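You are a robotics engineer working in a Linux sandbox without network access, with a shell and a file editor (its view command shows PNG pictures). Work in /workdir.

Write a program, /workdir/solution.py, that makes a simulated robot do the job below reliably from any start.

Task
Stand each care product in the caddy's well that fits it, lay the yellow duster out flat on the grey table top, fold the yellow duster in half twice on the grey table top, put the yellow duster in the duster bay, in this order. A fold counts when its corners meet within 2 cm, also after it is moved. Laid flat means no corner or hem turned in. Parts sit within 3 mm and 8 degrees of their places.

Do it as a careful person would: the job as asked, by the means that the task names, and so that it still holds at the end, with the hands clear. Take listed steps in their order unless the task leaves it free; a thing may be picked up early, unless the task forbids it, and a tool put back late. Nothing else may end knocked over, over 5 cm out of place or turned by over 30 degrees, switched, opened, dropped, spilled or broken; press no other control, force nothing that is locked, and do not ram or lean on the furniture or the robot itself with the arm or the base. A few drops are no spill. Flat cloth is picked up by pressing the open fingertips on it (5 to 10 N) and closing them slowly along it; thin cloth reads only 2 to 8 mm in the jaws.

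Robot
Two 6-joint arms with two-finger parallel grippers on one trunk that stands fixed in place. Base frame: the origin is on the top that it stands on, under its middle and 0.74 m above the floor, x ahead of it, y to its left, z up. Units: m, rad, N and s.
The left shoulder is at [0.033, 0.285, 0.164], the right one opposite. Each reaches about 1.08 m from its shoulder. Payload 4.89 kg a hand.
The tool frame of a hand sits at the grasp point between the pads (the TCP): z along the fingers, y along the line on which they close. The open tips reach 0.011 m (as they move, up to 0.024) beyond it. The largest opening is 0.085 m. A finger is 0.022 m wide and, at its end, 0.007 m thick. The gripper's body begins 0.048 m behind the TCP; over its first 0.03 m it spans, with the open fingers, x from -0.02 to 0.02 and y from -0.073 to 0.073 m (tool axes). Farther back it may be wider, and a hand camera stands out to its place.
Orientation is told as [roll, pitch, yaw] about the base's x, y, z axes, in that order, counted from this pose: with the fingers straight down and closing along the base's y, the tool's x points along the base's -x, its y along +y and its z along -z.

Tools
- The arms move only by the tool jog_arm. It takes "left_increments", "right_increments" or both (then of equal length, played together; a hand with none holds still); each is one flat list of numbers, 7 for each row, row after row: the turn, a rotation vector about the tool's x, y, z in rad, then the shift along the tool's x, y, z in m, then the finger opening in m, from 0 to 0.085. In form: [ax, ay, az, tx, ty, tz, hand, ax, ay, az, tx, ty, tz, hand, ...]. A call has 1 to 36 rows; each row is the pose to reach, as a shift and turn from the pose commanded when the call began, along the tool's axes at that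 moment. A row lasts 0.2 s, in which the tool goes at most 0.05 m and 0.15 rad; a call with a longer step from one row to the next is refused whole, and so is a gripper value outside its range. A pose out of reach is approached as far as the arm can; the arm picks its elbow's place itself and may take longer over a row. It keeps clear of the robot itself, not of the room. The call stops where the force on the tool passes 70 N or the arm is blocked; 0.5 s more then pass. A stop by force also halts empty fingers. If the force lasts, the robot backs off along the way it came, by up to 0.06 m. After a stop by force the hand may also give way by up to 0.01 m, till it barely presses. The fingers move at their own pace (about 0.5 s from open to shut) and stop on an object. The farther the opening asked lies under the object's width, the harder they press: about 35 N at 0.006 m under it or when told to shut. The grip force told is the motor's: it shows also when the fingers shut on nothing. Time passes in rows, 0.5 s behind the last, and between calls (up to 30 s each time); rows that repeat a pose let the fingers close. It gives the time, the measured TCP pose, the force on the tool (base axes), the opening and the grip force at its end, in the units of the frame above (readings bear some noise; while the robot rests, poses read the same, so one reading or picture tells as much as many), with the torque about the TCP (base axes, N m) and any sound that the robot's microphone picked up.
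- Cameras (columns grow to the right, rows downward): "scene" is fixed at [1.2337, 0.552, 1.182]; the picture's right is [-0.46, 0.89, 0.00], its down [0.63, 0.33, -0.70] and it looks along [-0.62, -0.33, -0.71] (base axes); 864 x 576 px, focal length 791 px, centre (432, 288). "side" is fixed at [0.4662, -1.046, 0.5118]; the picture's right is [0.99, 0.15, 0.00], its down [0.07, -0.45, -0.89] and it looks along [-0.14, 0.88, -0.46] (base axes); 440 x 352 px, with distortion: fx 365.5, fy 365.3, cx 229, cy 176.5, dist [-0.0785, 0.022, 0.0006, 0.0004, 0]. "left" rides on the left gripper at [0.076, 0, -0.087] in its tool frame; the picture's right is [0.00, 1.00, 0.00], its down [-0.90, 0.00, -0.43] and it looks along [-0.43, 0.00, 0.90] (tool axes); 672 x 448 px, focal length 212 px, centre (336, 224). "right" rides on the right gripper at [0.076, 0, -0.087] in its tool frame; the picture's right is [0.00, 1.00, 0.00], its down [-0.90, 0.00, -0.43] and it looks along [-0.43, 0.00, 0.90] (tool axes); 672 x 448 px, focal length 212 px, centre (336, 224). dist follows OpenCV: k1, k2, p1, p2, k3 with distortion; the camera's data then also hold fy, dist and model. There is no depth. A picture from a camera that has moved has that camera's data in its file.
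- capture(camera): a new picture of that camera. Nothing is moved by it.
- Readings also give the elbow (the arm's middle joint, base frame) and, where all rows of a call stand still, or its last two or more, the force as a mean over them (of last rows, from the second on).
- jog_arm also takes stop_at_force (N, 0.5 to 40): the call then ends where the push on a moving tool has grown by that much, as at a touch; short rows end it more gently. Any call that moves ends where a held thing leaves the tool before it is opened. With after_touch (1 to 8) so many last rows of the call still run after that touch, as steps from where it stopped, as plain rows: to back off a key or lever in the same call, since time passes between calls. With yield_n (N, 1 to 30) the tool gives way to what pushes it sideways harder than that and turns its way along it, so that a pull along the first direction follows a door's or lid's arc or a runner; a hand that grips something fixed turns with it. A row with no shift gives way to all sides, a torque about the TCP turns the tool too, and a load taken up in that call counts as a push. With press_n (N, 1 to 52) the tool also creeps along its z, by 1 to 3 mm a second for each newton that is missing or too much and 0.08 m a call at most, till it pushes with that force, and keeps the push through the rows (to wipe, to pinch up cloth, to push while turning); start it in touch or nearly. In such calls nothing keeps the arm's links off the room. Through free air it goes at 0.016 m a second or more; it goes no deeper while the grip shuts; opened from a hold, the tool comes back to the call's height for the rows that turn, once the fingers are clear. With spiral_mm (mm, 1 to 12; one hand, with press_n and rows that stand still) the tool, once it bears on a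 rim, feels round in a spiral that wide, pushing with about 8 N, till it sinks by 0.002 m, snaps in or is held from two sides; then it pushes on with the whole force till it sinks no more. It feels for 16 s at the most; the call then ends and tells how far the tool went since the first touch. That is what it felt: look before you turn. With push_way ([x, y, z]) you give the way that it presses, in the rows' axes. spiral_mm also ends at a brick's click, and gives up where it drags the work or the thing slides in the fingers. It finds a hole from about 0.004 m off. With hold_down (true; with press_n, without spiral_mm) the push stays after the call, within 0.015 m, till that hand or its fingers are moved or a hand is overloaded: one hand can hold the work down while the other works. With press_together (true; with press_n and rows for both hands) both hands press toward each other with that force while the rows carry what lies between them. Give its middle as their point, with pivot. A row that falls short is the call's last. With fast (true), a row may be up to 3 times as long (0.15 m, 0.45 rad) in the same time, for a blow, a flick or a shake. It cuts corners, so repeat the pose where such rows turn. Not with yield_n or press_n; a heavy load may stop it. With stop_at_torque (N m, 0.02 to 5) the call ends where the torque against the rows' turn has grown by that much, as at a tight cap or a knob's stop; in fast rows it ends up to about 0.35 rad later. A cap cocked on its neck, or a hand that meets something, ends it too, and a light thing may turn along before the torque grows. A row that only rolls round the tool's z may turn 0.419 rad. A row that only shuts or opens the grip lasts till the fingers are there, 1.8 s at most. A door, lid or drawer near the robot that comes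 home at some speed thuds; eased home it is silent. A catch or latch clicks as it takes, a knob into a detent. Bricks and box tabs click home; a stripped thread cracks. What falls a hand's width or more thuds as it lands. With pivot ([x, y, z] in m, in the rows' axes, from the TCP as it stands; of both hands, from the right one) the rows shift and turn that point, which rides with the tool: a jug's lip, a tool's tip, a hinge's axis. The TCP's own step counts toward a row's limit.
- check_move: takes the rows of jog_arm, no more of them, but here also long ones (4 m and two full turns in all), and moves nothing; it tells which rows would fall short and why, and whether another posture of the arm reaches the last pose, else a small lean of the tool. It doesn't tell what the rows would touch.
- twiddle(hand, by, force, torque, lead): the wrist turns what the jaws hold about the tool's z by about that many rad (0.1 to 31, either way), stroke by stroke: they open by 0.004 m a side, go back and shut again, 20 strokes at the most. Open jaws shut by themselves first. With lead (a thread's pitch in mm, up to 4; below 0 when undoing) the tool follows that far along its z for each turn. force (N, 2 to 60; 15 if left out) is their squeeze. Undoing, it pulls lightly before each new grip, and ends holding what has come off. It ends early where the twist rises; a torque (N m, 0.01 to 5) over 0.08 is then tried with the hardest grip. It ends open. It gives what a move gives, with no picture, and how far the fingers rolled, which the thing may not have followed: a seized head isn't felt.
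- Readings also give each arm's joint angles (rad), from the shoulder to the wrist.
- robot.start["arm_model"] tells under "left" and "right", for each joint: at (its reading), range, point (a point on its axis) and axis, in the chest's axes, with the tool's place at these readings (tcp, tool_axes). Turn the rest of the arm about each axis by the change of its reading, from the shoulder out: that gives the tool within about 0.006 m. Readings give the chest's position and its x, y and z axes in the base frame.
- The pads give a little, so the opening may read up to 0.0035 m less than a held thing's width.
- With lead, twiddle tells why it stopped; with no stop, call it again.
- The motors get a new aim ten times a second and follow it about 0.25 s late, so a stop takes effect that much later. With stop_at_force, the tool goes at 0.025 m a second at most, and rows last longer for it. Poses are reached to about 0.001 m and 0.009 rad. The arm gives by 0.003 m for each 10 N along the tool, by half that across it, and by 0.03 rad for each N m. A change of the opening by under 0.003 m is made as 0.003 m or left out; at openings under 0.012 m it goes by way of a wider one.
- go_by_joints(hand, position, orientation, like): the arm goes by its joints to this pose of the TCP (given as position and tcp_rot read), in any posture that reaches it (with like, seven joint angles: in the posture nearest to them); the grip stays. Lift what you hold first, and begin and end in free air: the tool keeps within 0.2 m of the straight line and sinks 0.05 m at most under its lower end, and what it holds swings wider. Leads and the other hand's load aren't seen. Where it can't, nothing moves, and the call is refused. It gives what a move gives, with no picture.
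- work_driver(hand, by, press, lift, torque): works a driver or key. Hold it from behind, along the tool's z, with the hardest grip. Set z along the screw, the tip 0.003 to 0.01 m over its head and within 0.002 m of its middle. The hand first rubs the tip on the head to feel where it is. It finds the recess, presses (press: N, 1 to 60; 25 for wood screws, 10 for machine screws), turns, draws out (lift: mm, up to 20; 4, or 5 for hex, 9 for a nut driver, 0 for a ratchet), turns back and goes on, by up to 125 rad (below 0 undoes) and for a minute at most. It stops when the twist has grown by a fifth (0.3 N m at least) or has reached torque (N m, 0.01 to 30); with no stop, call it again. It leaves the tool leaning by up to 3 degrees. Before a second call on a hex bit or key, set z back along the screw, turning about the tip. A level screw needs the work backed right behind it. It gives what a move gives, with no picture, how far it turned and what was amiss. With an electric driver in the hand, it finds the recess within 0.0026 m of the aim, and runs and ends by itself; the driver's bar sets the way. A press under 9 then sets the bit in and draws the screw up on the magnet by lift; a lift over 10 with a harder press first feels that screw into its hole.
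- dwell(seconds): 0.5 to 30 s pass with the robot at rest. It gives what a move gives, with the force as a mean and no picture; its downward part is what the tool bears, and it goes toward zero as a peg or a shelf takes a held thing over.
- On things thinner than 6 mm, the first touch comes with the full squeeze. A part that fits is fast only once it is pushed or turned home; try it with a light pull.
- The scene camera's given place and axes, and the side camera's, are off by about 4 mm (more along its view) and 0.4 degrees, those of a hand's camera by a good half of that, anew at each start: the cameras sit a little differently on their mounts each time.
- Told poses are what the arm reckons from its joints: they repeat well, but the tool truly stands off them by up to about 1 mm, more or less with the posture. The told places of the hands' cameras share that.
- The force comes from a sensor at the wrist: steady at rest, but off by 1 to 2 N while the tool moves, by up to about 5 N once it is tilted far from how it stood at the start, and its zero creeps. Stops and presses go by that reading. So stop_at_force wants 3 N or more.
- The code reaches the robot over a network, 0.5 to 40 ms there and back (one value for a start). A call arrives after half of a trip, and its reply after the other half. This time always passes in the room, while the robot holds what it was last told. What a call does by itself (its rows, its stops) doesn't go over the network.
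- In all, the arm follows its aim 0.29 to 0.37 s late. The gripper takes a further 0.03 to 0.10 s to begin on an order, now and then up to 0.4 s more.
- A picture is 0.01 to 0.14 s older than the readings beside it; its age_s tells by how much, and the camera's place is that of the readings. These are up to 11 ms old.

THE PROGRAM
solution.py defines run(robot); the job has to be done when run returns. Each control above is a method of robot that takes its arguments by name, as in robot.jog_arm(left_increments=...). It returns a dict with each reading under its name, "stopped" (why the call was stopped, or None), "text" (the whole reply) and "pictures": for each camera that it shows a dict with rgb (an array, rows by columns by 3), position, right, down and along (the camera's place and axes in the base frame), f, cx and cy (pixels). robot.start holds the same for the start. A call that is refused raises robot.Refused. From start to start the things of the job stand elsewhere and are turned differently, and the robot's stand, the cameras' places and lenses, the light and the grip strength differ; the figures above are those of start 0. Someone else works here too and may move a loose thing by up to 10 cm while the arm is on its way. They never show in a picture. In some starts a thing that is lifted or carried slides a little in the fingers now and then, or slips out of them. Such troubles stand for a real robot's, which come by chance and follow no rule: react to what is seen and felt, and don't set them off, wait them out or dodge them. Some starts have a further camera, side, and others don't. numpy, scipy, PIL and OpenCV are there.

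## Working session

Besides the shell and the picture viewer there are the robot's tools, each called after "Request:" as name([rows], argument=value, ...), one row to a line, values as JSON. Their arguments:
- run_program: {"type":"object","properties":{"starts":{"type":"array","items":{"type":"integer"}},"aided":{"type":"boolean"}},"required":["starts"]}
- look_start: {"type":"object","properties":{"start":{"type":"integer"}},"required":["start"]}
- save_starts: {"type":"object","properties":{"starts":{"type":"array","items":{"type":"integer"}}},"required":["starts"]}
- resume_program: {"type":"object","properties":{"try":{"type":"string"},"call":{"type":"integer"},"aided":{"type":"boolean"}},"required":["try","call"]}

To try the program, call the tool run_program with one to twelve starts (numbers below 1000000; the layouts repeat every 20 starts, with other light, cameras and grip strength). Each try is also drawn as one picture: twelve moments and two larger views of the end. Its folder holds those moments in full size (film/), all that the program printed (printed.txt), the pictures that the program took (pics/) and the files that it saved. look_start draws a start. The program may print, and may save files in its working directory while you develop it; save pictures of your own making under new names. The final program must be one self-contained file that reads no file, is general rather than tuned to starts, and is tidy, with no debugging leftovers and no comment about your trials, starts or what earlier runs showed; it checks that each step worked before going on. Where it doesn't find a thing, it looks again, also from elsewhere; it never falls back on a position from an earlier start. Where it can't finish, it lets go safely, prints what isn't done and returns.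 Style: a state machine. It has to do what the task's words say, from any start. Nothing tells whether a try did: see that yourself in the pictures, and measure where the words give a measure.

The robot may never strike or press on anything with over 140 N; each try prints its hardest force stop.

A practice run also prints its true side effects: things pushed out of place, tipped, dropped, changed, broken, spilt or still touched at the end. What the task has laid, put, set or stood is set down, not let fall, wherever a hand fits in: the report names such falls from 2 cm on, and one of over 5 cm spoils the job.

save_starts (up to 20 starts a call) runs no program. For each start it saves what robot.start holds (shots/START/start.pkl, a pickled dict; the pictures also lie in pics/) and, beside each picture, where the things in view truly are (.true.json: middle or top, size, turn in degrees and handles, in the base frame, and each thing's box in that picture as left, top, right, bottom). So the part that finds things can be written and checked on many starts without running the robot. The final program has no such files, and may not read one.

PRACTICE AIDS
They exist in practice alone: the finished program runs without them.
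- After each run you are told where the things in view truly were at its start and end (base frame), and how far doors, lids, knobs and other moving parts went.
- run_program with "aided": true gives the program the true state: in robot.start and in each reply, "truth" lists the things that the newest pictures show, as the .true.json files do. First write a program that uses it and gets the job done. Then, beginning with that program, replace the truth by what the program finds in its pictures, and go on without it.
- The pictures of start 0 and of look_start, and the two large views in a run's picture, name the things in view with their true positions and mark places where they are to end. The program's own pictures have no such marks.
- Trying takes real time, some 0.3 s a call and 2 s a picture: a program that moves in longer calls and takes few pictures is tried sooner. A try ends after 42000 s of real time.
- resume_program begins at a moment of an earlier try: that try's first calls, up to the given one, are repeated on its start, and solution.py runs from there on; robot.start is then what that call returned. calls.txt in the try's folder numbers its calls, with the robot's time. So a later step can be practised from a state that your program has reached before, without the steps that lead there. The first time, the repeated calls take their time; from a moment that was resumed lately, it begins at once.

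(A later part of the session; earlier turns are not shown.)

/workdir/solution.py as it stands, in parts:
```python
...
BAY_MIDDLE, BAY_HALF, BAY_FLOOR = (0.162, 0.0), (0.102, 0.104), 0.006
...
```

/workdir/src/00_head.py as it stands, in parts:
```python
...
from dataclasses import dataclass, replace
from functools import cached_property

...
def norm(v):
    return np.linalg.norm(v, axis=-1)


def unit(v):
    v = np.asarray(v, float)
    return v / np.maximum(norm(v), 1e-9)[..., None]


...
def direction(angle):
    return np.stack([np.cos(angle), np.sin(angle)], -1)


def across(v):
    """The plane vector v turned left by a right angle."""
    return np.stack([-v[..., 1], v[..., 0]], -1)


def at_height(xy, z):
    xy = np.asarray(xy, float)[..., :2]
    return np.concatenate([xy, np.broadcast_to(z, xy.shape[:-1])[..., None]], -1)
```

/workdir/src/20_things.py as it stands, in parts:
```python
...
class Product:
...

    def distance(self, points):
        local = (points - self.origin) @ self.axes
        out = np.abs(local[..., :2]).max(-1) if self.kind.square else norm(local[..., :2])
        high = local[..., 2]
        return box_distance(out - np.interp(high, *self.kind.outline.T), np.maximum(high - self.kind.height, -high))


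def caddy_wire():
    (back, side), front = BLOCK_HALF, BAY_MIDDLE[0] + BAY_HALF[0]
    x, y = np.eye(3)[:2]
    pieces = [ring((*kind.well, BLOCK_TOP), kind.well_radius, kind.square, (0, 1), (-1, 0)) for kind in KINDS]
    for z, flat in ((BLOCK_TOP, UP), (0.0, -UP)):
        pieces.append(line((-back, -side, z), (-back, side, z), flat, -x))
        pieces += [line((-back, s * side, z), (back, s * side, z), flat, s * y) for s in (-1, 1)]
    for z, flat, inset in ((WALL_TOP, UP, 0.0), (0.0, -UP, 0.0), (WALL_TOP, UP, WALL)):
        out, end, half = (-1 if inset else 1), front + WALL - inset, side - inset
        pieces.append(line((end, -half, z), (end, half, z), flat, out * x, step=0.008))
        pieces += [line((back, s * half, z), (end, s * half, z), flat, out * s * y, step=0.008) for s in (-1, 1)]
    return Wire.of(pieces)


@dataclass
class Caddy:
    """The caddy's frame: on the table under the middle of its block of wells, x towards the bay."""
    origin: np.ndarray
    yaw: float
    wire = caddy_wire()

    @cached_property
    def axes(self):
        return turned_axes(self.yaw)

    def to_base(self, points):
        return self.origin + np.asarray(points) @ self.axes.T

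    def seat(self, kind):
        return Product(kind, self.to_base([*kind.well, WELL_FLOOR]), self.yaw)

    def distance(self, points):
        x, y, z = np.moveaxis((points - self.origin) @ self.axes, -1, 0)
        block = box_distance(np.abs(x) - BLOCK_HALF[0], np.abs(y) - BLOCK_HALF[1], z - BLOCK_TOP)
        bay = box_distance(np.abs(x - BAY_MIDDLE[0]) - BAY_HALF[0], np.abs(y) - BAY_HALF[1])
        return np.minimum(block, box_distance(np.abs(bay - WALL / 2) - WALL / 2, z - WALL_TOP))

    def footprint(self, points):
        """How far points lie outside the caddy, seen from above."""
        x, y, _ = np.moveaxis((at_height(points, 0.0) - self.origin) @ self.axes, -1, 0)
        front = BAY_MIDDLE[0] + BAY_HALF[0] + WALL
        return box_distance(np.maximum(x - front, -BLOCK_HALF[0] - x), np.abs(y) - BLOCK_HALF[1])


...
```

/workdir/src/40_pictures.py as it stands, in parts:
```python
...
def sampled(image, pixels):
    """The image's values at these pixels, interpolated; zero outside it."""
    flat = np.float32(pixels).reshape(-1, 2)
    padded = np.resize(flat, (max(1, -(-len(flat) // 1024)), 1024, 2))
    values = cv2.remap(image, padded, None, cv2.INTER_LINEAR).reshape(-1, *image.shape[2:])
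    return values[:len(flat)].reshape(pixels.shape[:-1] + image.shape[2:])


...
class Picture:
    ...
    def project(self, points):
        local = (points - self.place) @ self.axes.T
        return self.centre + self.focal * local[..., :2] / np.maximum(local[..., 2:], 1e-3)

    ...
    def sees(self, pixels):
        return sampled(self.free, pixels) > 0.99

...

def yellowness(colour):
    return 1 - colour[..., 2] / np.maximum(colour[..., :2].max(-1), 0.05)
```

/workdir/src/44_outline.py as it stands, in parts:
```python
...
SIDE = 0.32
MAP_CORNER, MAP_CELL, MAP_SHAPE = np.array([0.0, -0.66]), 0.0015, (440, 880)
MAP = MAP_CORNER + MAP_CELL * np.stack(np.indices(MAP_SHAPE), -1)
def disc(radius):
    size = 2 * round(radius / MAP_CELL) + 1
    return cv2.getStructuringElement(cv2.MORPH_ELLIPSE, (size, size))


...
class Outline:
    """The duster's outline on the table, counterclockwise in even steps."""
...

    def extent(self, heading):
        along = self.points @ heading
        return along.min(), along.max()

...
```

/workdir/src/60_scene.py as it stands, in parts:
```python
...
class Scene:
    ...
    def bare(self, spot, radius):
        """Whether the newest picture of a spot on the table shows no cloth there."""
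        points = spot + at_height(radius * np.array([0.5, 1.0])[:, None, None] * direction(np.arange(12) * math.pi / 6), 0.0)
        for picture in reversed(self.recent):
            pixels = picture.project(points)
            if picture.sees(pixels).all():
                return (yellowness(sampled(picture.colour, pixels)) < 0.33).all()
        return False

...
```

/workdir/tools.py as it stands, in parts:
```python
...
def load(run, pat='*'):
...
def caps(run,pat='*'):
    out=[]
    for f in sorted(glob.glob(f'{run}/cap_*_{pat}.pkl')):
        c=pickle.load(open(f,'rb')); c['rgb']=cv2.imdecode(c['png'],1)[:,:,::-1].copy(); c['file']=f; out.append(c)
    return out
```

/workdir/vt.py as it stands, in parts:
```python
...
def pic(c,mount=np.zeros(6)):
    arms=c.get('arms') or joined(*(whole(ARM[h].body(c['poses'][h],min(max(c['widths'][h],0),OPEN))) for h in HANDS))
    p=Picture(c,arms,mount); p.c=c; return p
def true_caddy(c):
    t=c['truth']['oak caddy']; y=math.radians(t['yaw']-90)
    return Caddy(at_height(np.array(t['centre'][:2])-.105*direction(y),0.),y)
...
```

```bash
cd /workdir; cat exp/cdev.py exp/c2.py
```

```text
import pickle, time, os, re, glob
LOGF=open('log.txt','a')
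def log(H,*a):
    s=' '.join(['[%.1f]'%H.reading['time']]+[str(np.round(x,4).tolist() if isinstance(x,(np.ndarray,float)) else x) for x in a])
    LOGF.write(s+'\n'); LOGF.flush()
TRUTH={}; _n=[0]
def snap(H,cam,tag):
    r=H.call('capture',camera=cam); p=dict(r['pictures'][cam]); _n[0]+=1
    for t in r.get('truth') or []: TRUTH[t['name']]=t
    arms=joined(*(whole(H.arm[h].body(H.pose(h),min(max(H.width(h),0),OPEN))) for h in HANDS))
    p.update(cam=cam,tag=tag,truth=dict(TRUTH),poses={h:H.pose(h) for h in HANDS},widths={h:H.width(h) for h in HANDS},time=H.reading['time'],arms=arms)
    p['png']=cv2.imencode('.png',p['rgb'][:,:,::-1])[1]; q=dict(p); del q['rgb']
    pickle.dump(q,open('cap_%03d_%s.pkl'%(_n[0],tag.replace(' ','_')),'wb'))
    d=TRUTH.get('yellow duster',{}); log(H,'snap',_n[0],cam,tag,d.get('own_corners'),d.get('lies_open'),d.get('top_z'))
    return p
class Wrapped:
    def __init__(s,robot):
        s.r=robot; s.Refused=robot.Refused; s.start=dict(robot.start)
        k=int(re.findall(r'start(\d+)',os.getcwd())[-1])
        o=pickle.load(open('/workdir/shots/%d/start.pkl'%(k%20),'rb'))
        for key in o:
            if key not in s.start: s.start[key]=o[key]
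    def __getattr__(s,n): return getattr(s.r,n)
V=dict(w=.035,rows=8,style='perp',fold2='one',carry='mid',shake=False,brush=False,kite='hem',arc=.8,edge=.005,wait=False)
def setup(robot):
    global H,TM
    H=Hands(Wrapped(robot)); TM=TableMap()
    for t in robot.start.get('truth') or []: TRUTH[t['name']]=t
    if 'grey table top' not in TRUTH: snap(H,'scene','scene')
    room(TRUTH['grey table top']['top'])
def room(top):
    global cad,things,ymid,right_side,front
    cad=Caddy(np.array(top[:2])+[0.03,0.33],0.0)
    things=[cad]+[cad.seat(k) for k in KINDS]
    right_side=cad.place[1]-.11; front=cad.place[0]+.27; ymid=min(0,right_side-.22)
def both(goals,openings=None):
    goals={h:H.arm[h].unwound(g) for h,g in goals.items()}
    n=max(row_count(H.aim[h],g,.02) for h,g in goals.items())
    L={h:np.linspace(H.aim[h],goals.get(h,H.aim[h]),n+1) for h in HANDS}
    if min(H.gap(h,L[h],H.opening[h],things,L[OTHER[h]]).min() for h in HANDS)>0: return H.go(goals,openings=openings)
    log(H,'one by one')
    order=sorted(goals,key=lambda h:H.route(h,H.aim[h],goals[h],things) is None)
    if H.route(order[0],H.aim[order[0]],goals[order[0]],things) is None:
        for h in sorted(HANDS,key=lambda h:H.route(h,H.aim[h],PARKED[h],things) is None): H.travel(h,PARKED[h],things)
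    for h in order: H.travel(h,goals[h],things,(openings or {}).get(h))
def look(tag,at,z=.40):
    both({'right':make_pose([max(at[0]+.01,.34),at[1]-.05,z]),'left':make_pose([.42,max(at[1]+.33,.25),.40])},{h:OPEN for h in HANDS})
    snap(H,'left',tag+' L')
    p=snap(H,'right',tag); P=Picture(p,p['arms'])
    o=TM.outline(P,cad.distance(at_height(MAP,0.02))<.012)
    if o: log(H,'outline area %.3f cut %.2f'%(o.area/SIDE**2,o.cut),box(o)[1].round(3),[(k.place.round(3).tolist(),round(math.degrees(k.angle)),k.lengths.round(2).tolist()) for k in o.corners])
    return o
def box(o):
    r=cv2.minAreaRect(np.float32(o.points)); b=np.array(cv2.boxPoints(r),float)
    if across(b[1]-b[0])@(b[2]-b[1])<0: b=b[::-1]
    return b,np.array(r[1])
def shots(plan,tag):
    for h in plan: snap(H,h,tag)
def choose(options,tag):
    t=time.time(); best=None
    for c,p in sorted(options,key=lambda o:o[0]):
        if best and c+.5>best[0]-len(p)*.45: break
        pl=plan_pinches(H,p,things)
        if pl and (not best or pl[0]+c<best[0]): best=(pl[0]+c,pl[1],c)
    if not best: raise Trouble('no plan '+tag)
    log(H,'plan',tag,best[0],best[2],time.time()-t,{h:(p[0].place.round(3).tolist(),p[1][[2,-1]].round(3).tolist()) for h,p in best[1].items()})
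    return best[1]
def take(plan,tag):
    op={h:p[0].opening for h,p in plan.items()}
    both({h:plan[h][1][0] if h in plan else PARKED[h] for h in HANDS},op); shots(plan,tag+' hover')
    H.go({h:moved(p[1][1],(0,0,.005+.005*abs(p[0].lean))) for h,p in plan.items()})
    n=V['rows']; t0=H.reading['time']
    s=H.play({h:np.array([moved(H.aim[h],(p[1][2]-p[1][1])[:3]*f) for f in np.r_[0,np.linspace(0,1,n+1),1]]) for h,p in plan.items()},{h:np.r_[op[h],np.linspace(op[h],0,n+1),0] for h in plan},press_n=PINCH_FORCE)
    log(H,'pinched',tag,H.reading['time']-t0,s,[(H.width(h),H.reading[h+'_gripper_force'],(H.pose(h)-plan[h][1][2])[:3].round(4).tolist(),H.reading[h+'_wrist_force']) for h in plan])
    shots(plan,tag+' pinched')
def carry(plan,a,b,tag,step=.03):
    s=H.move({h:p[1][3:][a:b] for h,p in plan.items()},step)
    log(H,'carried',tag,s,[(H.width(h),H.reading[h+'_gripper_force'],H.reading[h+'_wrist_force'],(H.pose(h)-H.aim[h])[:3].round(4).tolist()) for h in plan])
    shots(plan,tag); snap(H,'scene',tag)
def release(plan,tag,w=.04):
    H.grip({h:w for h in plan}); shots(plan,tag+' open')
    H.go({h:moved(H.aim[h],(0,0,.07)) for h in plan}); shots(plan,tag+' up')
    return np.mean([H.aim[h][:2] for h in plan],0)
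def cornerness(k): return min(k.lengths.min(),.06)+.2*min(k.lengths.max(),.12)-.15*abs(k.angle-math.pi/2)
def lay(pinches,body,heading,end,run,depth,floor=0.0,stretch=0.0,limit=9,brush=False):
    m=np.mean([p.place for p in pinches],0); t=wrap(bearing(heading)-bearing(-body)); t=np.clip(t,-limit,limit); s=end-run*heading; top=floor+depth+.05
    S=[[*m,.09,0],[*(m+s)/2,(top+.09)/2+.04,t/2],[*s,top,t]]
    if brush: S+=[[*(s+.02*heading),floor+depth,t],[*(s+.10*heading),floor+depth-.04,t]]
    S+=[[*end,floor+.004,t]]
    return abs(t),with_way(pinches,S,stretch)
def tip_pinch(place,inward): return Pinch(place+(V['w']+V['edge'])*inward,inward,opening=V['w'])
def hang_options(k):
    p=tip_pinch(k.place,k.inward); O=[]
    for x in (front-.17,front-.13):
        for y0 in (right_side-.09,right_side-.14):
            t,P=lay([p],k.inward,np.array([0,-1.]),np.array([x,y0-.50]),.50,.44,limit=1.6,brush=V['brush']); O.append((len(O)*.2,P))
    return O
def hang(k):
    plan=choose(hang_options(k),'hang'); take(plan,'hang'); carry(plan,0,3,'hang hanging',.045)
    if V['shake']:
        H.play({h:np.array([moved(H.aim[h],(0,0,d)) for d in (.07,0,.07,0,0,0,0)]) for h in plan},fast=True); snap(H,'scene','shaken')
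    carry(plan,3,None,'hang laid'); a=release(plan,'hang')
    return a+(0,.17),a
def pair_options(pinches,body,depth,flip=False):
    O=[]
    for i,y in enumerate((ymid,ymid-.04,ymid+.03,ymid-.09,ymid-.14)):
        for j,run in enumerate((.35,.32,.29)):
            for sgn in (-1,1):
                for b in ((body,-body) if flip else (body,)):
                    t,P=lay(pinches,b,np.array([sgn,0.]),np.array([front-.30 if sgn<0 else front-.055,y]),run,depth,stretch=.003,brush=V['brush'])
                    if t<2.1: O.append((.3*i+.5*j+.5*t+.1*(sgn>0),P))
    return O
def two(pinches,body,depth,tag,flip=False):
    plan=choose(pair_options(pinches,body,depth,flip),tag); take(plan,tag)
    carry(plan,0,3,tag+' hanging',.04); carry(plan,3,None,tag+' laid'); m=release(plan,tag)
    return np.array([front-.2,m[1]]),None
def kite(o,tip):
    A=o.points[np.argmin(norm(o.points-tip-.03*unit(tip-o.middle)))]; d=norm(o.points-A); axis=unit(o.middle-A)
    C=o.corner_near(o.points[d.argmax()]); j=np.argmax(C.lengths)
    log(H,'kite',A,d.max(),C)
    if V['kite']=='hem' and d.max()>.385 and abs(C.angle-math.pi/2)<.3 and C.lengths[j]>.07:
        n=unit(C.inward-(C.inward@C.edges[j])*C.edges[j]); P=tip_pinch(C.place+min(C.lengths[j]-.02,.10)*C.edges[j],n)
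    else:
        side=np.where(d>min(.29,d.max()-.03),np.abs((o.points-A)@across(axis)),-1); i=side.argmax(); q=o.points[i]
        near=MAP[(norm(MAP-q)<.05)]; near=near[::7]; inside=np.array([cv2.pointPolygonTest(np.float32(o.points),tuple(map(float,x)),False)>0 for x in near])
        P=tip_pinch(q,unit(near[inside].mean(0)-q))
    a=tip_pinch(A,axis)
    return two([a,P],across(a.place-P.place),.28,'kite',True)
def hems(o):
    R=[]
    for a,b in itertools.permutations(o.corners,2):
        u=unit(b.place-a.place); L=norm(b.place-a.place)
        out=-((o.points-a.place)@across(u)).min()
        e=sorted(abs(k.angle-math.pi/2) for k in (a,b))
        R.append((abs(L-SIDE+.005)/.015+e[0]/.15+e[1]/.5+max(out-.004,0)/.01+(np.arccos(np.clip(a.edges[0]@u,-1,1))+np.arccos(np.clip(-b.edges[1]@u,-1,1)))/.3,a,b))
    return min(R,key=lambda r:r[0]) if R else (99,None,None)
def corner_pinch(place,along,body,diag,lean=0.0):
    if diag is not None: return tip_pinch(place,diag)
    return replace(tip_pinch(place+.017*along,body),lean=lean)
def spread(A,B):
    u=unit(B.place-A.place); body=across(u)
    P=[corner_pinch(k.place,s*u,body,k.inward if V['style']=='diag' or k.angle<1.2 else None) for k,s in ((A,1),(B,-1))]
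    return two(P,body,SIDE-.03,'spread')
def flat(o):
    b,size=box(o); miss=max(norm(o.points-c).min() for c in b)
    log(H,'flat?',size,o.area/size.prod(),miss)
    return size.min()>SIDE-.015 and o.area>.955*size.prod() and miss<.014
def fold_options(b,edges,hands2,style):
    O=[]
    for i in edges:
        a0,a1,c1,c0=np.roll(b,-i,0); u=unit(a1-a0); body=across(u); depth=(c0+c1-a0-a1)@body/2
        leans=(0.0,) if norm(a1-a0)>.2 or not hands2 else (.25,.4,.6)
        for lean in leans:
            if hands2: P=[corner_pinch(k,s*u,body,unit(body+s*u) if style=='diag' else None,s*lean) for k,s in ((a0,1),(a1,-1))]
            else: P=[tip_pinch((a0+a1)/2,body)]
            m=np.mean([p.place for p in P],0); r=depth/2-(m-a0)@body
            S=[[*(m+body*r*(1-math.cos(t))),.002+.006*t/math.pi+V['arc']*r*math.sin(t),0] for t in np.linspace(0,math.pi,9)[1:]]
            O.append((lean,with_way(P,S)))
    return O
def fold(b,edges,hands2,style,tag):
    plan=choose(fold_options(b,edges,hands2,style),tag); take(plan,tag)
    carry(plan,0,4,tag+' mid'); carry(plan,4,None,tag+' laid',.02); release(plan,tag)
    return unit(np.sum([p[0].inward for p in plan.values()],0))
def stow_options(b,d1,d2):
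    m=b.mean(0); K=b[np.argmax(b@(d1+d2))]; M=b[np.argmax(b@(d2-d1))]; O=[]; bay=cad.to_base([*BAY_MIDDLE,0])[:2]
    n=unit(across(M-K)); n=n*np.sign(n@(m-K))
    for k in range(4):
        hd=direction(cad.turn+k*math.pi/2+(math.pi/4 if V['carry']=='K' else 0))
        for lean in ((.25,.4,.6) if V['carry']=='two' else (0,)):
            if V['carry']=='K': body=unit(m-K); P=[tip_pinch(K,body)]; run=.19
            elif V['carry']=='mid': body=n; P=[tip_pinch((K+M)/2,n)]; run=.135
            else:
                body=n; u=unit(M-K); s0=np.sign(across(u)@n); P=[corner_pinch(k_,s*u,n,None,s*s0*lean) for k_,s in ((K,1),(M,-1))]; run=.135
            off=(m-np.mean([p.place for p in P],0))@body
            t,Q=lay(P,body,hd,bay+hd*off,run,run-.01,floor=BAY_FLOOR+.003)
            for q in Q: q.way[0,2]=run; q.way[1,2]=q.way[2,2]=run+.08
            O.append((.3*t+lean+.5*(1-hd[0]),Q))
    return O
def errors(tag):
    c=np.array(TRUTH['yellow duster']['own_corners']); D=norm(c[:,None]-c)
    log(H,'RESULT',tag,'pairs',np.sort(D[np.triu_indices(4,1)]).round(3),'open',TRUTH['yellow duster']['lies_open'],'top',TRUTH['yellow duster']['top_z'])
def cloth(at=None,tip=None):
    at=np.array([.35,right_side-.2]) if at is None else at
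    for n in range(6):
        o=look('look',at); errors('look%d'%n)
        if flat(o): break
        c,A,B=hems(o); log(H,'hem',c)
        if c<4: at,tip=spread(A,B)
        elif tip is not None and norm(o.points-tip).max()>.28: at,tip=kite(o,tip)
        else: at,tip=hang(max(o.corners,key=cornerness))
    else: look('look',at); errors('last'); return
    folds(o)
def folds(o):
    d1=fold(box(o)[0],range(4),True,V['style'],'fold1')
    o=look('half',o.middle+d1*.07,.30); errors('fold1'); b=box(o)[0]
    ed=[i for i in range(4) if norm(b[i]-b[(i+1)%4])<.22]
    if V['fold2']=='two' and not any(plan_pinches(H,p,things) for c,p in fold_options(b,ed,True,'perp')): V['fold2']='one'; log(H,'fallback one')
    d2=fold(b,ed,V['fold2']=='two','perp','fold2')
    o=look('quarter',o.middle+d2*.07,.25); errors('fold2')
    if V['carry']=='two' and not any(plan_pinches(H,p,things) for c,p in stow_options(box(o)[0],d1,d2)): V['carry']='K'; log(H,'fallback K')
    plan=choose(stow_options(box(o)[0],d1,d2),'stow'); take(plan,'stow')
    carry(plan,0,3,'stow hanging',.04); carry(plan,3,None,'stow laid',.02); release(plan,'stow')
    both({'left':make_pose([front-.09,cad.place[1],.25]),'right':PARKED['right']},{h:OPEN for h in HANDS}); snap(H,'left','end'); errors('stowed')
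NAMES={'beeswax tin':'beeswax tin','paint pot':'touch-up paint pot','filler stick':'wax filler stick','scratch pen':'scratch pen','glue bottle':'glue bottle','oil bottle':'oak oil bottle','wax brush':'wax brush'}
def true_product(k):
    t=TRUTH[NAMES[k.name]]
    return Product(k,at_height(t['centre'],t['foot_top_z'][0]),UP,math.radians(t['yaw']))
def products():
    th=lambda *ex:[cad]+[true_product(k) for k in KINDS if k not in ex and NAMES[k.name] in TRUTH]
    H.go({'right':np.array((.52,-.28,.26,0,.1,0)),'left':PARKED['left']}); snap(H,'right','survey')
    H.go({'right':np.array((.36,-.28,.26,0,.45,0))}); snap(H,'right','survey')
    for k in KINDS:
      for attempt in range(3):
        try:
            P=true_product(k)
            if TRUTH[NAMES[k.name]]['tilt']>10: log(H,'tipped',k.name); break
            pl=plan_transfer(H,P,cad.seat(k),th(k))
            if not pl: log(H,'no plan',k.name); break
            c,hand,a,b=pl
            if norm(H.aim[OTHER[hand]]-PARKED[OTHER[hand]])>.01: H.travel(OTHER[hand],PARKED[OTHER[hand]],th())
            H.travel(hand,moved(a,(0,0,k.height-k.grip_height+.035)),th(),min(OPEN,k.width+PICK_PLAY)); snap(H,hand,'p hover '+k.name)
            if norm(true_product(k).foot-P.foot)>.004: continue
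            H.go({hand:a},.03); H.grip({hand:k.width-.005})
            up=moved(a,(0,0,CARRY_FOOT)); top=moved(b,(0,0,BLOCK_TOP-WELL_FLOOR+.008))
            way=H.route(hand,up,moved(b,(0,0,CARRY_FOOT-.006)),th(k),a[2]+CARRY_FOOT-.007)
            if way is None: raise Trouble('no way')
            H.go({hand:[up]+way+[top]}); e=H.pose(hand)-top; snap(H,hand,'p above '+k.name)
            t=true_product(k).foot-cad.seat(k).foot; fix=np.r_[-t[:2],0] if norm(t[:2])>.0012 else np.zeros(3)
            s=H.move({hand:[moved(H.aim[hand],fix+(0,0,-.002)),moved(moved(H.aim[hand],fix),z=b[2]-.003-(t[2]-.030))]},stop_at_force=8); log(H,'insert',k.name,hand,e[:3],t,bool(s),(H.pose(hand)-b)[:3])
            if H.pose(hand)[2]-b[2]+(t[2]-.030)>.017:
                H.play({hand:[H.aim[hand]]*2},press_n=8,spiral_mm=4,push_way=(tool_axes(H.aim[hand]).T@-UP).tolist()); log(H,'spiral',(H.pose(hand)-b)[:3])
            H.grip({hand:k.width+PLACE_PLAY}); H.go({hand:moved(H.aim[hand],(0,0,.11))}); snap(H,hand,'p left '+k.name)
            break
        except Trouble as e:
            log(H,'TROUBLE',k.name,e); H.grip({hand:OPEN}); H.move({hand:moved(H.aim[hand],z=.25)}); snap(H,hand,'p trouble '+k.name); snap(H,'scene','p trouble')
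    log(H,'PRODUCTS DONE')
```

```bash
cd /workdir; cat looks.py close.py vt.py; ls runs | tr '\n' ' '; ls runs/007_start0 | head -80 | tr '\n' ' '; python3 - <<'E'
import json,glob
f=glob.glob('/workdir/shots/0/pics/*scene.true.json')+glob.glob('/workdir/shots/0/*scene.true.json')
d=json.load(open(f[0]))
print(type(d))
for t in (d if isinstance(d,list) else d.get('things',d)):
    if 'duster' in str(t): print(t)
E
```

```text
import sys,glob,tools,cv2,numpy as np,pickle
pre=sys.argv[1]; starts=sys.argv[2].split(','); tags=sys.argv[3].split(',') if len(sys.argv)>3 else ['look','half','quarter']; n=int(sys.argv[4]) if len(sys.argv)>4 else 7
res=float(sys.argv[5]) if len(sys.argv)>5 else .002
ims=[];lab=[]
for s in starts:
    cs=[c for t in tags for c in tools.caps(f'runs/{pre}_start{s}',t)]; cs.sort(key=lambda c:c['file']); cs=cs[:n]
    for c in cs:
        d=c['truth']['yellow duster']; m=np.array(d['centre']); x0,y0=m[0]-.23,m[1]-.26
        T=tools.rect(c,x0,x0+.46,y0,y0+.52,.002,res).copy()
        for i,p in enumerate(d['own_corners']):
            u=np.array([(p[1]-y0)/res,(p[0]-x0)/res]).round().astype(int); cv2.circle(T,tuple(u),2,(0,0,255),-1); cv2.putText(T,str(i),tuple(u+3),0,.4,(0,0,255),1)
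        ims.append(T); lab.append('%s #%s %.2f'%(s,c['file'].split('cap_')[1][:3],d['lies_open']))
    for _ in range(n-len(cs)): ims.append(np.zeros((9,9,3),'u1')); lab.append('')
tools.grid(ims,n,'v/g.png',lab,1)
import sys,glob,tools,cv2,numpy as np
ims=[];lab=[]
for spec in sys.argv[2:]:
    run,rng=spec.split(':'); a,b=map(int,rng.split('-'))
    cs=[c for c in tools.caps('runs/'+run) if a<=int(c['file'].split('cap_')[1][:3])<=b and c['cam']!='scene']
    for h in ('left','right'):
      for c in cs:
        if c['cam']!=h or 'look' in c['tag']: continue
        im=c['rgb'].copy(); d=c['truth']['yellow duster']
        for i,p in enumerate(d['own_corners']):
            u=tools.proj(c,p)
            if np.abs(u).max()<2000 and (np.array(p)-c['position'])@c['along']>0: cv2.circle(im,tuple(u.round().astype(int)),2,(0,0,255),-1); cv2.putText(im,str(i),tuple(u.round().astype(int)+3),0,.45,(0,0,255),1)
        ims.append(im[130:350,206:466]); lab.append(c['file'].split('cap_')[1][:-4]+' '+h[0])
tools.grid(ims,int(sys.argv[1]),'v/g.png',lab,1.15)
"""offline helpers for vision tests"""
import glob,pickle,cv2,numpy as np,sys,time,math,tools
src=''.join(open(f).read() for f in sorted(glob.glob('/workdir/src/[0-4]*.py')))
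exec(compile(src,'src','exec'),globals())
NAMES={'beeswax tin':'beeswax tin','paint pot':'touch-up paint pot','filler stick':'wax filler stick','scratch pen':'scratch pen','glue bottle':'glue bottle','oil bottle':'oak oil bottle','wax brush':'wax brush'}
_s=pickle.load(open('/workdir/shots/0/start.pkl','rb')); ARM={h:Arm(_s,h) for h in HANDS}
def pic(c,mount=np.zeros(6)):
    arms=c.get('arms') or joined(*(whole(ARM[h].body(c['poses'][h],min(max(c['widths'][h],0),OPEN))) for h in HANDS))
    p=Picture(c,arms,mount); p.c=c; return p
def true_caddy(c):
    t=c['truth']['oak caddy']; y=math.radians(t['yaw']-90)
    return Caddy(at_height(np.array(t['centre'][:2])-.105*direction(y),0.),y)
def true_product(c,k):
    t=c['truth'][NAMES[k.name]]
    return Product(k,at_height(t['centre'],t['foot_top_z'][0]),math.radians(t['yaw']))
def draw(p,things,box=None,s=3,others=()):
    im=cv2.resize(p.c['rgb'],None,fx=s,fy=s,interpolation=cv2.INTER_CUBIC); U=[]
    for t in things:
        pts,n,px,l,cl=nearest_edges(p,t,others,1.5); u=p.project(t.origin+pts@t.axes.T); U.append(u)
        for a in u: cv2.circle(im,tuple(np.round(((a+.5)*s-.5)*8).astype(int)),8,(0,255,0),-1,cv2.LINE_AA,3)
    if box:
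        m=np.concatenate(U); m=(m.min(0)+m.max(0))/2 if len(m) else np.array([336,224]); im=cv2.getRectSubPix(im,(box*s,box*s),tuple(map(float,m*s)))
    return im
RUNS=sorted(glob.glob('/workdir/runs/004_start*'),key=lambda r:int(r.split('start')[1]))
np.set_printoptions(precision=2,suppress=True,linewidth=170)
002_start0 003_start0 003_start6 004_start0 004_start1 004_start12 004_start14 004_start15 004_start2 004_start3 004_start4 004_start5 004_start6 004_start7 004_start9 005_start6 006_start6 007_start0 007_start1 007_start10 007_start12 007_start13 007_start16 007_start17 007_start2 007_start3 007_start4 007_start6 007_start8 calls.txt cap_001_survey.pkl cap_002_survey.pkl cap_003_p_hover_beeswax_tin.pkl cap_004_p_above_beeswax_tin.pkl cap_005_p_left_beeswax_tin.pkl cap_006_p_hover_paint_pot.pkl cap_007_p_above_paint_pot.pkl cap_008_p_left_paint_pot.pkl cap_009_p_hover_filler_stick.pkl cap_010_p_above_filler_stick.pkl cap_011_p_left_filler_stick.pkl cap_012_p_hover_scratch_pen.pkl cap_013_p_above_scratch_pen.pkl cap_014_p_left_scratch_pen.pkl cap_015_p_hover_glue_bottle.pkl cap_016_p_above_glue_bottle.pkl cap_017_p_left_glue_bottle.pkl cap_018_p_hover_oil_bottle.pkl cap_019_p_above_oil_bottle.pkl cap_020_p_left_oil_bottle.pkl cap_021_p_hover_wax_brush.pkl cap_022_p_above_wax_brush.pkl cap_023_p_left_wax_brush.pkl cap_024_look_L.pkl cap_025_look.pkl cap_026_hang_hover.pkl cap_027_hang_pinched.pkl cap_028_hang_hanging.pkl cap_029_hang_hanging.pkl cap_030_hang_laid.pkl cap_031_hang_laid.pkl cap_032_hang_open.pkl cap_033_hang_up.pkl cap_034_look_L.pkl cap_035_look.pkl cap_036_kite_hover.pkl cap_037_kite_hover.pkl cap_038_kite_pinched.pkl cap_039_kite_pinched.pkl cap_040_kite_hanging.pkl cap_041_kite_hanging.pkl cap_042_kite_hanging.pkl cap_043_kite_laid.pkl cap_044_kite_laid.pkl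 cap_045_kite_laid.pkl cap_046_kite_open.pkl cap_047_kite_open.pkl cap_048_kite_up.pkl cap_049_kite_up.pkl cap_050_look_L.pkl cap_051_look.pkl cap_052_hang_hover.pkl cap_053_hang_pinched.pkl cap_054_hang_hanging.pkl cap_055_hang_hanging.pkl cap_056_hang_laid.pkl cap_057_hang_laid.pkl cap_058_hang_open.pkl cap_059_hang_up.pkl cap_060_look_L.pkl cap_061_look.pkl cap_062_kite_hover.pkl cap_063_kite_hover.pkl cap_064_kite_pinched.pkl cap_065_kite_pinched.pkl cap_066_kite_hanging.pkl cap_067_kite_hanging.pkl cap_068_kite_hanging.pkl cap_069_kite_laid.pkl cap_070_kite_laid.pkl cap_071_kite_laid.pkl cap_072_kite_open.pkl cap_073_kite_open.pkl cap_074_kite_up.pkl cap_075_kite_up.pkl cap_076_look_L.pkl cap_077_look.pkl cap_078_hang_hover.pkl cap_079_hang_pinched.pkl <class 'dict'>
{'name': 'yellow duster', 'centre': [0.344, 0.078, 0.017], 'corners': [[0.458, 0.049, 0.001], [0.361, 0.235, 0.015], [0.275, 0.039, 0.01], [0.359, -0.046, 0.008]], 'top_z': 0.057, 'own_corners': [[0.361, -0.015, 0.001], [0.313, 0.087, 0.001], [0.383, 0.188, 0.001], [0.458, 0.049, 0.001]], 'lies_open': 0.32, 'box': [367, 307, 497, 397]}
{'name': 'duster bay', 'top': [0.442, 0.38, 0.006], 'size': [0.208, 0.204], 'yaw': 90.0}
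```

View /workdir/start0/pics/000_scene.png

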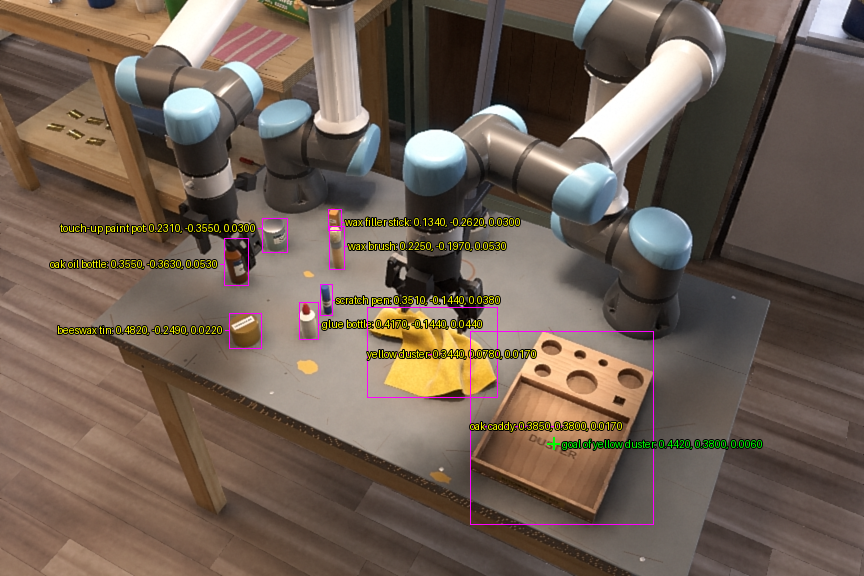

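```bash
cd /workdir; python3 looks.py 007 0,1,2,3,4,6 look 7 0.0024 && python3 -c "
from PIL import Image; print(Image.open('v/g.png').size)"
```

```text
(1519, 1152)
```

View /workdir/v/g.png

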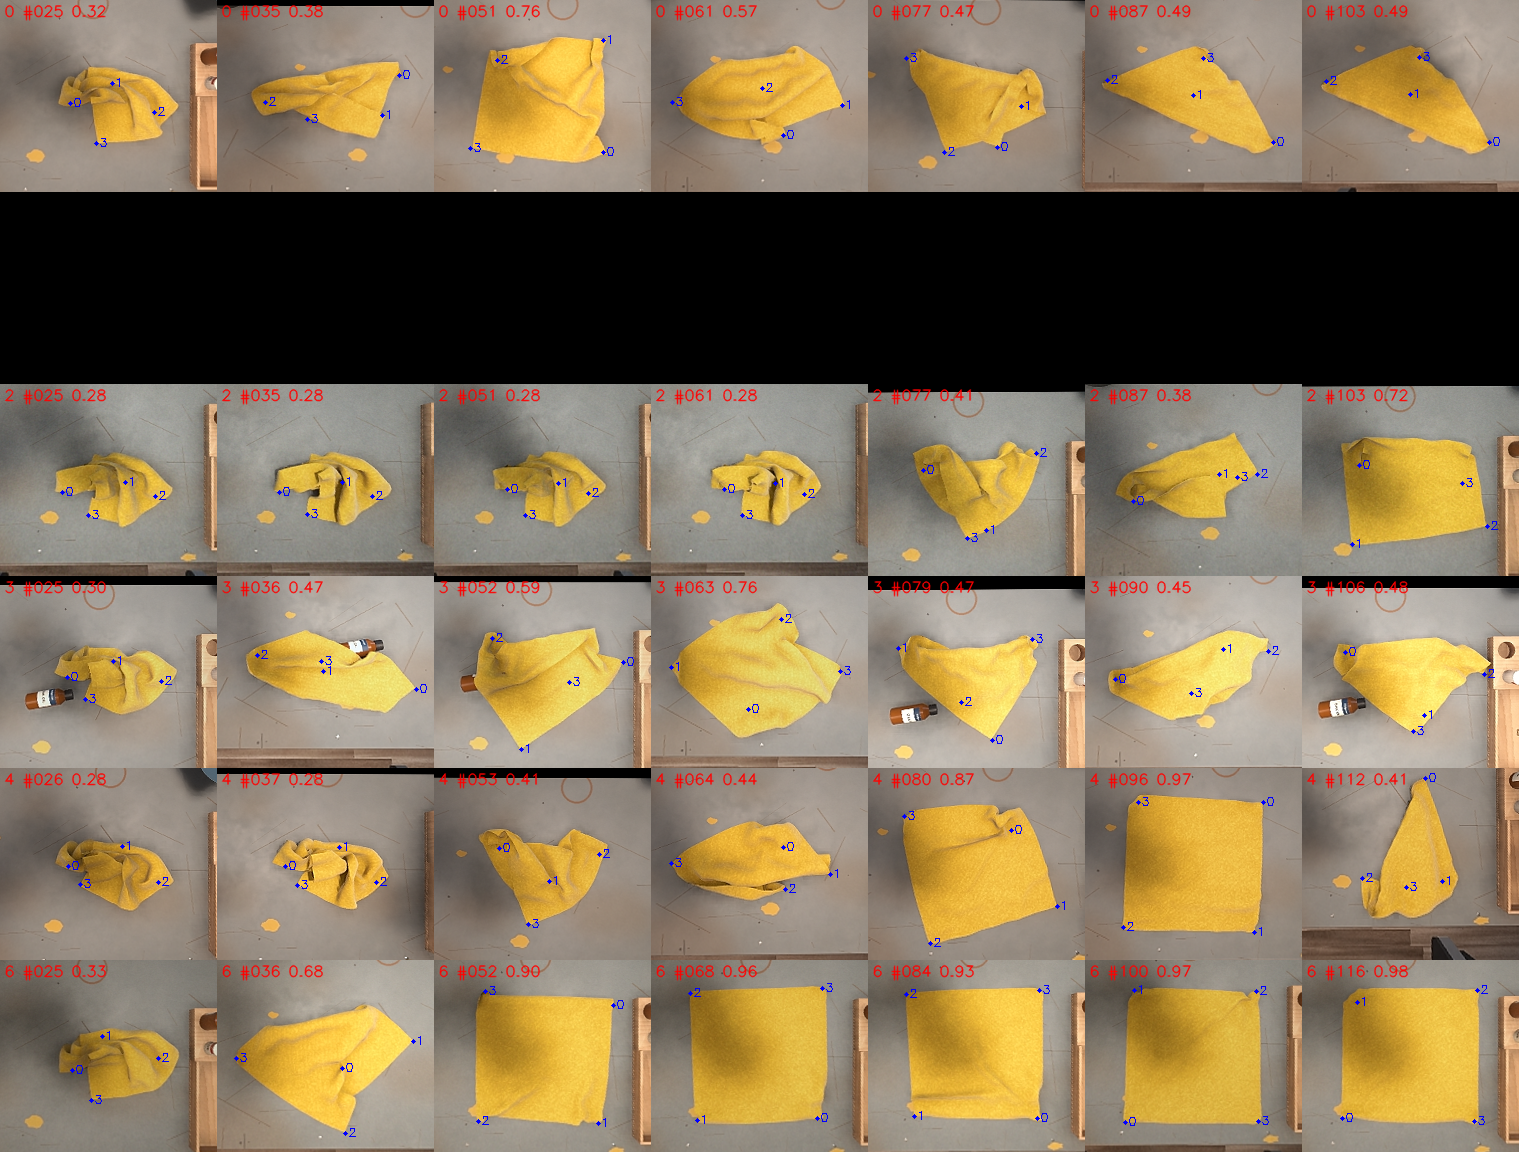

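```bash
cd /workdir; cat tools.py | head -50; cat > exp/t_hue.py <<'E'
from vt import *
R=sorted(glob.glob('/workdir/runs/007_start*'))
for r in R:
    cs=[c for c in tools.caps(r,'look')+tools.caps(r,'look_L')]
    for cam in ('left','right'):
        c=[c for c in cs if c['cam']==cam][-1:]
        if not c: continue
        c=c[0]; p=pic(c); cad=true_caddy(c)
        px=p.project(at_height(MAP,.004)); col=sampled(p.colour,px); free=p.sees(px)
        y=yellowness(col); g=1-col[...,2]/np.maximum(col[...,1],.05); h=(col[...,1]-col[...,2])/np.maximum(col[...,0]-col[...,2],.03)
        bay=free&(cad.footprint(MAP)<-.015)&(MAP[...,0]>cad.origin[0]+.075)
        d=c['truth']['yellow duster']
        cl=free&(y>.36)&(cad.footprint(MAP)>.03)&(norm(MAP-d['centre'][:2])<.2); cl=cv2.erode(np.uint8(cl),disc(.004))>0
        tb=free&(y<.3)&(cad.footprint(MAP)>.03)&(MAP[...,0]<.54)&(MAP[...,0]>.2)&(np.abs(MAP[...,1])<.3); tb=cv2.erode(np.uint8(tb),disc(.004))>0
        q=lambda v,m,a: np.percentile(v[m],a).round(2) if m.sum()>100 else None
        print(r[-7:],cam,'g: cloth',q(g,cl,[1,50]),'bay',q(g,bay,[50,99]),'table',q(g,tb,[50,99.5]),'| hue cloth',q(h,cl,[1,50]),'bay',q(h,bay,[50,99]))
E
python3 exp/t_hue.py
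```

```text
import pickle, glob, json, cv2, numpy as np, os, sys
def load(run, pat='*'):
    out=[]
    for f in sorted(glob.glob(f'{run}/pics/{pat}.json')):
        if 'true' in f: continue
        c=json.load(open(f))
        for k in ('position','right','down','along'): c[k]=np.array(c[k])
        c['rgb']=cv2.imread(f[:-5]+'.png')[:,:,::-1].copy(); c['name']=os.path.basename(f)[:-5]
        out.append(c)
    return out
def grid(ims,cols,path,labels=None,scale=1.0,bgr=False):
    ims=[(i if i.ndim==3 else cv2.cvtColor(i.astype('u1'),cv2.COLOR_GRAY2BGR)) for i in ims]
    ims=[np.ascontiguousarray(i if bgr else i[:,:,::-1]).copy() for i in ims]
    if scale!=1: ims=[cv2.resize(i,None,fx=scale,fy=scale,interpolation=cv2.INTER_AREA if scale<1 else cv2.INTER_CUBIC) for i in ims]
    h=max(i.shape[0] for i in ims); w=max(i.shape[1] for i in ims)
    rows=(len(ims)+cols-1)//cols
    G=np.zeros((rows*h,cols*w,3),'u1')
    for k,i in enumerate(ims):
        if labels: cv2.putText(i,str(labels[k]),(4,16),0,.5,(0,0,255),1,cv2.LINE_AA)
        G[k//cols*h:k//cols*h+i.shape[0],k%cols*w:k%cols*w+i.shape[1]]=i
    cv2.imwrite(path,G)
if __name__=='__main__':
    run=sorted(glob.glob('runs/'+sys.argv[1]+'*'))[0]
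    sel=sys.argv[2] if len(sys.argv)>2 else '*'
    cs=[c for s in sel.split(',') for c in load(run,s)]
    cs=[c for c in cs if not c['name'].startswith('000') or sel!='*']
    cs.sort(key=lambda c:c['name'])
    sc=float(sys.argv[3]) if len(sys.argv)>3 else 1; cols=int(sys.argv[4]) if len(sys.argv)>4 else 3
    ims=[c['rgb'] if c['rgb'].shape[1]==672 else cv2.resize(c['rgb'],(672,448),interpolation=cv2.INTER_AREA) for c in cs]
    grid(ims,cols,'v/g.png',[c['name'] for c in cs],sc)
def proj(c,P):
    Q=np.asarray(P,float)-c['position']; z=Q@c['along']
    return np.stack([c['cx']+c['f']*(Q@c['right'])/z-.5,c['cy']+c['f']*(Q@c['down'])/z-.5],-1)
def rect(c,x0,x1,y0,y1,z,res):
    X,Y=np.meshgrid(np.arange(x0,x1,res),np.arange(y0,y1,res),indexing='ij')
    uv=proj(c,np.stack([X,Y,0*X+z],-1)).astype('f4')
    return cv2.remap(c['rgb'],uv[...,0],uv[...,1],cv2.INTER_CUBIC)
def caps(run,pat='*'):
    out=[]
    for f in sorted(glob.glob(f'{run}/cap_*_{pat}.pkl')):
        c=pickle.load(open(f,'rb')); c['rgb']=cv2.imdecode(c['png'],1)[:,:,::-1].copy(); c['file']=f; out.append(c)
    return out
_start0 left g: cloth [0.39 0.59] bay [0.21 0.29] table [-0.    0.06] | hue cloth [0.68 0.73] bay [0.46 0.5 ]
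_start0 right g: cloth [0.49 0.67] bay [0.24 0.3 ] table [-0.    0.06] | hue cloth [0.7  0.75] bay [0.48 0.51]
start10 left g: cloth [0.38 0.52] bay [0.23 0.26] table [-0.    0.07] | hue cloth [0.68 0.83] bay [0.46 0.48]
start10 right g: cloth [0.43 0.58] bay [0.25 0.29] table [-0.    0.08] | hue cloth [0.69 0.8 ] bay [0.47 0.49]
start12 left g: cloth [0.44 0.55] bay [0.23 0.28] table [0.   0.06] | hue cloth [0.7  0.88] bay [0.46 0.49]
start12 right g: cloth [0.54 0.6 ] bay [0.24 0.29] table [0.   0.06] | hue cloth [0.72 0.8 ] bay [0.46 0.49]
start13 left g: cloth [0.41 0.52] bay [0.23 0.29] table [0.   0.05] | hue cloth [0.72 0.85] bay [0.46 0.5 ]
start13 right g: cloth [0.4  0.57] bay [0.25 0.32] table [-0.01  0.04] | hue cloth [0.69 0.79] bay [0.45 0.49]
start16 left g: cloth [0.45 0.51] bay [0.22 0.26] table [-0.01  0.06] | hue cloth [0.73 0.87] bay [0.46 0.5 ]
start16 right g: cloth [0.53 0.59] bay [0.23 0.27] table [-0.01  0.06] | hue cloth [0.73 0.87] bay [0.45 0.5 ]
start17 left g: cloth [0.42 0.54] bay [0.18 0.25] table [-0.01  0.06] | hue cloth [0.72 0.83] bay [0.48 0.62]
start17 right g: cloth [0.5  0.63] bay [0.23 0.3 ] table [0.   0.06] | hue cloth [0.72 0.83] bay [0.48 0.61]
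_start2 left g: cloth [0.51 0.61] bay [0.2  0.23] table [-0.01  0.03] | hue cloth [0.68 0.77] bay [0.46 0.5 ]
_start2 right g: cloth [0.56 0.66] bay [0.24 0.3 ] table [-0.    0.05] | hue cloth [0.68 0.75] bay [0.47 0.51]
_start3 left g: cloth [0.38 0.49] bay [0.17 0.23] table [-0.01  0.05] | hue cloth [0.41 0.94] bay [0.6  1.65]
_start3 right g: cloth [0.45 0.54] bay [0.22 0.28] table [0.   0.05] | hue cloth [0.69 0.83] bay [0.48 0.68]
_start4 left g: cloth [0.43 0.57] bay [0.22 0.26] table [-0.02  0.05] | hue cloth [0.71 0.8 ] bay [0.44 0.49]
_start4 right g: cloth [0.43 0.61] bay [0.24 0.32] table [-0.    0.06] | hue cloth [0.7  0.79] bay [0.45 0.5 ]
_start6 left g: cloth [0.5  0.57] bay [0.19 0.24] table [0.01 0.07] | hue cloth [0.7  0.92] bay [0.5  0.83]
_start6 right g: cloth [0.56 0.63] bay [0.22 0.29] table [-0.01  0.04] | hue cloth [0.71 0.78] bay [0.47 0.5 ]
```

```bash
cd /workdir; python3 - <<'E'
import re
def sub(f,a,b):
    s=open(f).read(); assert s.count(a)==1,(f,a,s.count(a)); open(f,'w').write(s.replace(a,b))
sub('src/00_head.py','from functools import cached_property','from enum import Enum, auto\nfrom functools import cached_property')
sub('src/40_pictures.py','''def yellowness(colour):
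    return 1 - colour[..., 2] / np.maximum(colour[..., :2].max(-1), 0.05)
''','''def yellowness(colour):
    """Near 0 for the table, up to 0.3 for oak, over 0.4 for the duster."""
    return 1 - colour[..., 2] / np.maximum(colour[..., :2].min(-1), 0.05)
''')
sub('src/60_scene.py','pixels)) < 0.33).all()','pixels)) < 0.25).all()')
s=open('src/44_outline.py').read()
i=s.index('    def extent(self, heading):')
s=s[:i]+'''    def distance(self, points):
        """How far points lie outside the outline."""
        contour = np.float32(self.points)
        return np.array([-cv2.pointPolygonTest(contour, (float(x), float(y)), True) for x, y in points])

    def inward(self, point):
        """The direction from a point of the outline into the cloth."""
        around = direction(np.arange(36) * math.pi / 18)
        return unit(around[self.distance(point + 0.04 * around) < 0].sum(0) + 0.01 * (self.middle - point))

    @cached_property
    def frame(self):
        """The corners, counterclockwise, between the four straight lines that follow the outline best."""
        corners = cv2.boxPoints(cv2.minAreaRect(np.float32(self.points))).astype(float)
        if across(corners[1] - corners[0]) @ (corners[2] - corners[1]) < 0:
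            corners = corners[::-1]
        normals, offsets = [], []
        for a, b in zip(corners, np.roll(corners, -1, 0)):
            along, inside = np.array([unit(b - a), across(unit(b - a))]) @ (self.points - (a + b) / 2).T
            near = (np.abs(along) < 0.4 * norm(b - a)) & (inside < 0.04)
            slope, offset = np.polyfit(along[near], inside[near], 1) if near.sum() > 20 else (0.0, 0.0)
            normals.append(across(unit(b - a)) - np.clip(slope, -0.3, 0.3) * unit(b - a))
            offsets.append(normals[-1] @ (a + b) / 2 + offset)
        return np.array([np.linalg.solve([normals[i - 1], normals[i]], [offsets[i - 1], offsets[i]]) for i in range(4)])

    @property
    def sides(self):
        return norm(np.roll(self.frame, -1, 0) - self.frame)

    @property
    def dent(self):
        """How far the cloth falls short of its frame, as it does at a turned-in corner."""
        return self.distance(np.linspace(self.frame, np.roll(self.frame, -1, 0), 20).reshape(-1, 2)).max()


class TableMap:
    """Finds the duster from above, and remembers the yellow paint marks that it must ignore."""

    def __init__(self):
        self.marks = np.zeros(MAP_SHAPE, bool)

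    @staticmethod
    def yellow(picture, caddy, points):
        """Which of these points look like the duster, and which are in view."""
        over_caddy = caddy.footprint(points) < 0.015
        pixels = picture.project(at_height(points, np.where(over_caddy, BAY_FLOOR + 0.004, 0.002)))
        colour = sampled(picture.colour, pixels)
        seen = picture.sees(pixels) & (norm(points - caddy.to_base((-0.02, 0, 0))[:2]) > 0.07)
        return seen & (yellowness(colour) > np.where(over_caddy, 0.38, 0.29)) & (colour[..., 0] > 0.3), seen

    def outline(self, picture, caddy):
        yellow, seen = self.yellow(picture, caddy, MAP)
        yellow = cv2.morphologyEx(np.uint8(yellow), cv2.MORPH_OPEN, disc(0.0015)) > 0
        labels, count = ndimage.label(yellow & ~self.marks)
        sizes = np.bincount(labels.ravel())[1:]
        if not count or sizes.max() * MAP_CELL ** 2 < 0.008:
            return None
        cloth = ndimage.binary_fill_holes(labels == 1 + sizes.argmax())
        apart = seen & (cv2.dilate(np.uint8(cloth), disc(0.02)) == 0) & (caddy.footprint(MAP) > 0.015)
        self.marks[apart] = cv2.dilate(np.uint8(yellow & apart), disc(0.003))[apart] > 0
        cloth |= yellow & self.marks & (cv2.morphologyEx(np.uint8(cloth), cv2.MORPH_CLOSE, disc(0.12)) > 0)
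        return Outline(cloth, ~seen)


'''
open('src/44_outline.py','w').write(s)
E
cat > exp/t_flat.py <<'E'
from vt import *
R=sorted(glob.glob('/workdir/runs/007_start*'))
ims=[];lab=[]
for r in R:
    tm=TableMap()
    for c in tools.caps(r,'look')+tools.caps(r,'half')+tools.caps(r,'quarter'):
        p=pic(c); cad=true_caddy(c); t=time.time(); o=tm.outline(p,cad); t=time.time()-t; d=c['truth']['yellow duster']
        if o is None: print(r,'none'); continue
        if o.area/SIDE**2>.85:
            tc=np.array(d['own_corners'])[:,:2]; e=norm(o.frame[:,None]-tc).min(1)
            print(r[-7:],c['file'][-12:-4],'%.2fs area %.3f open %.2f'%(t,o.area/SIDE**2,d['lies_open']),'sides',(o.sides*1000).round(),'dent %.1f'%(o.dent*1000),'gaps',(o.distance(o.frame)*1000).round(),'true',(e*1000).round())
E
python3 exp/t_flat.py
```

```text
start12 117_look 0.38s area 0.989 open 0.95 sides [302. 312. 331. 327.] dent 12.4 gaps [12.  5.  9.  6.] true [19.  4.  8.  6.]
start16 064_look 0.38s area 0.925 open 0.89 sides [328. 289. 322. 289.] dent 6.3 gaps [2. 6. 5. 4.] true [37. 31.  5.  8.]
start17 068_look 0.37s area 1.007 open 0.97 sides [326. 310. 319. 333.] dent 26.3 gaps [ 3. 26. 10. 10.] true [ 1. 30. 22. 15.]
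start17 084_look 0.40s area 1.002 open 0.96 sides [312. 320. 326. 325.] dent 18.6 gaps [19. 11.  9.  6.] true [19. 20. 13.  4.]
start17 095_look 0.37s area 0.998 open 0.96 sides [312. 314. 327. 326.] dent 23.1 gaps [23.  8.  5.  9.] true [17. 25. 14.  9.]
start17 111_look 0.38s area 0.986 open 0.94 sides [331. 311. 310. 318.] dent 14.1 gaps [14. 10.  4.  4.] true [21.  7.  7. 18.]
_start4 080_look 0.38s area 0.907 open 0.87 sides [299. 334. 335. 267.] dent 23.0 gaps [17. 23. 12.  9.] true [73. 22. 11.  7.]
_start4 096_look 0.37s area 1.017 open 0.97 sides [328. 329. 309. 324.] dent 21.7 gaps [22.  6. 13.  4.] true [31.  8. 12.  0.]
_start6 052_look 0.38s area 0.929 open 0.90 sides [290. 306. 305. 330.] dent 10.5 gaps [10.  2. 11.  5.] true [23. 15. 10. 18.]
_start6 068_look 0.37s area 1.003 open 0.96 sides [332. 321. 308. 319.] dent 11.8 gaps [12.  5. 11.  6.] true [13.  5. 12. 16.]
_start6 084_look 0.36s area 0.962 open 0.93 sides [299. 304. 316. 333.] dent 11.7 gaps [ 6.  4. -3. 12.] true [ 7.  3.  6. 12.]
_start6 100_look 0.36s area 1.006 open 0.97 sides [325. 329. 314. 314.] dent 16.7 gaps [17.  2.  9.  1.] true [18.  3.  8.  7.]
_start6 116_look 0.37s area 1.011 open 0.98 sides [315. 328. 320. 323.] dent 23.0 gaps [23.  7.  3.  5.] true [47.  4. 10.  4.]
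```

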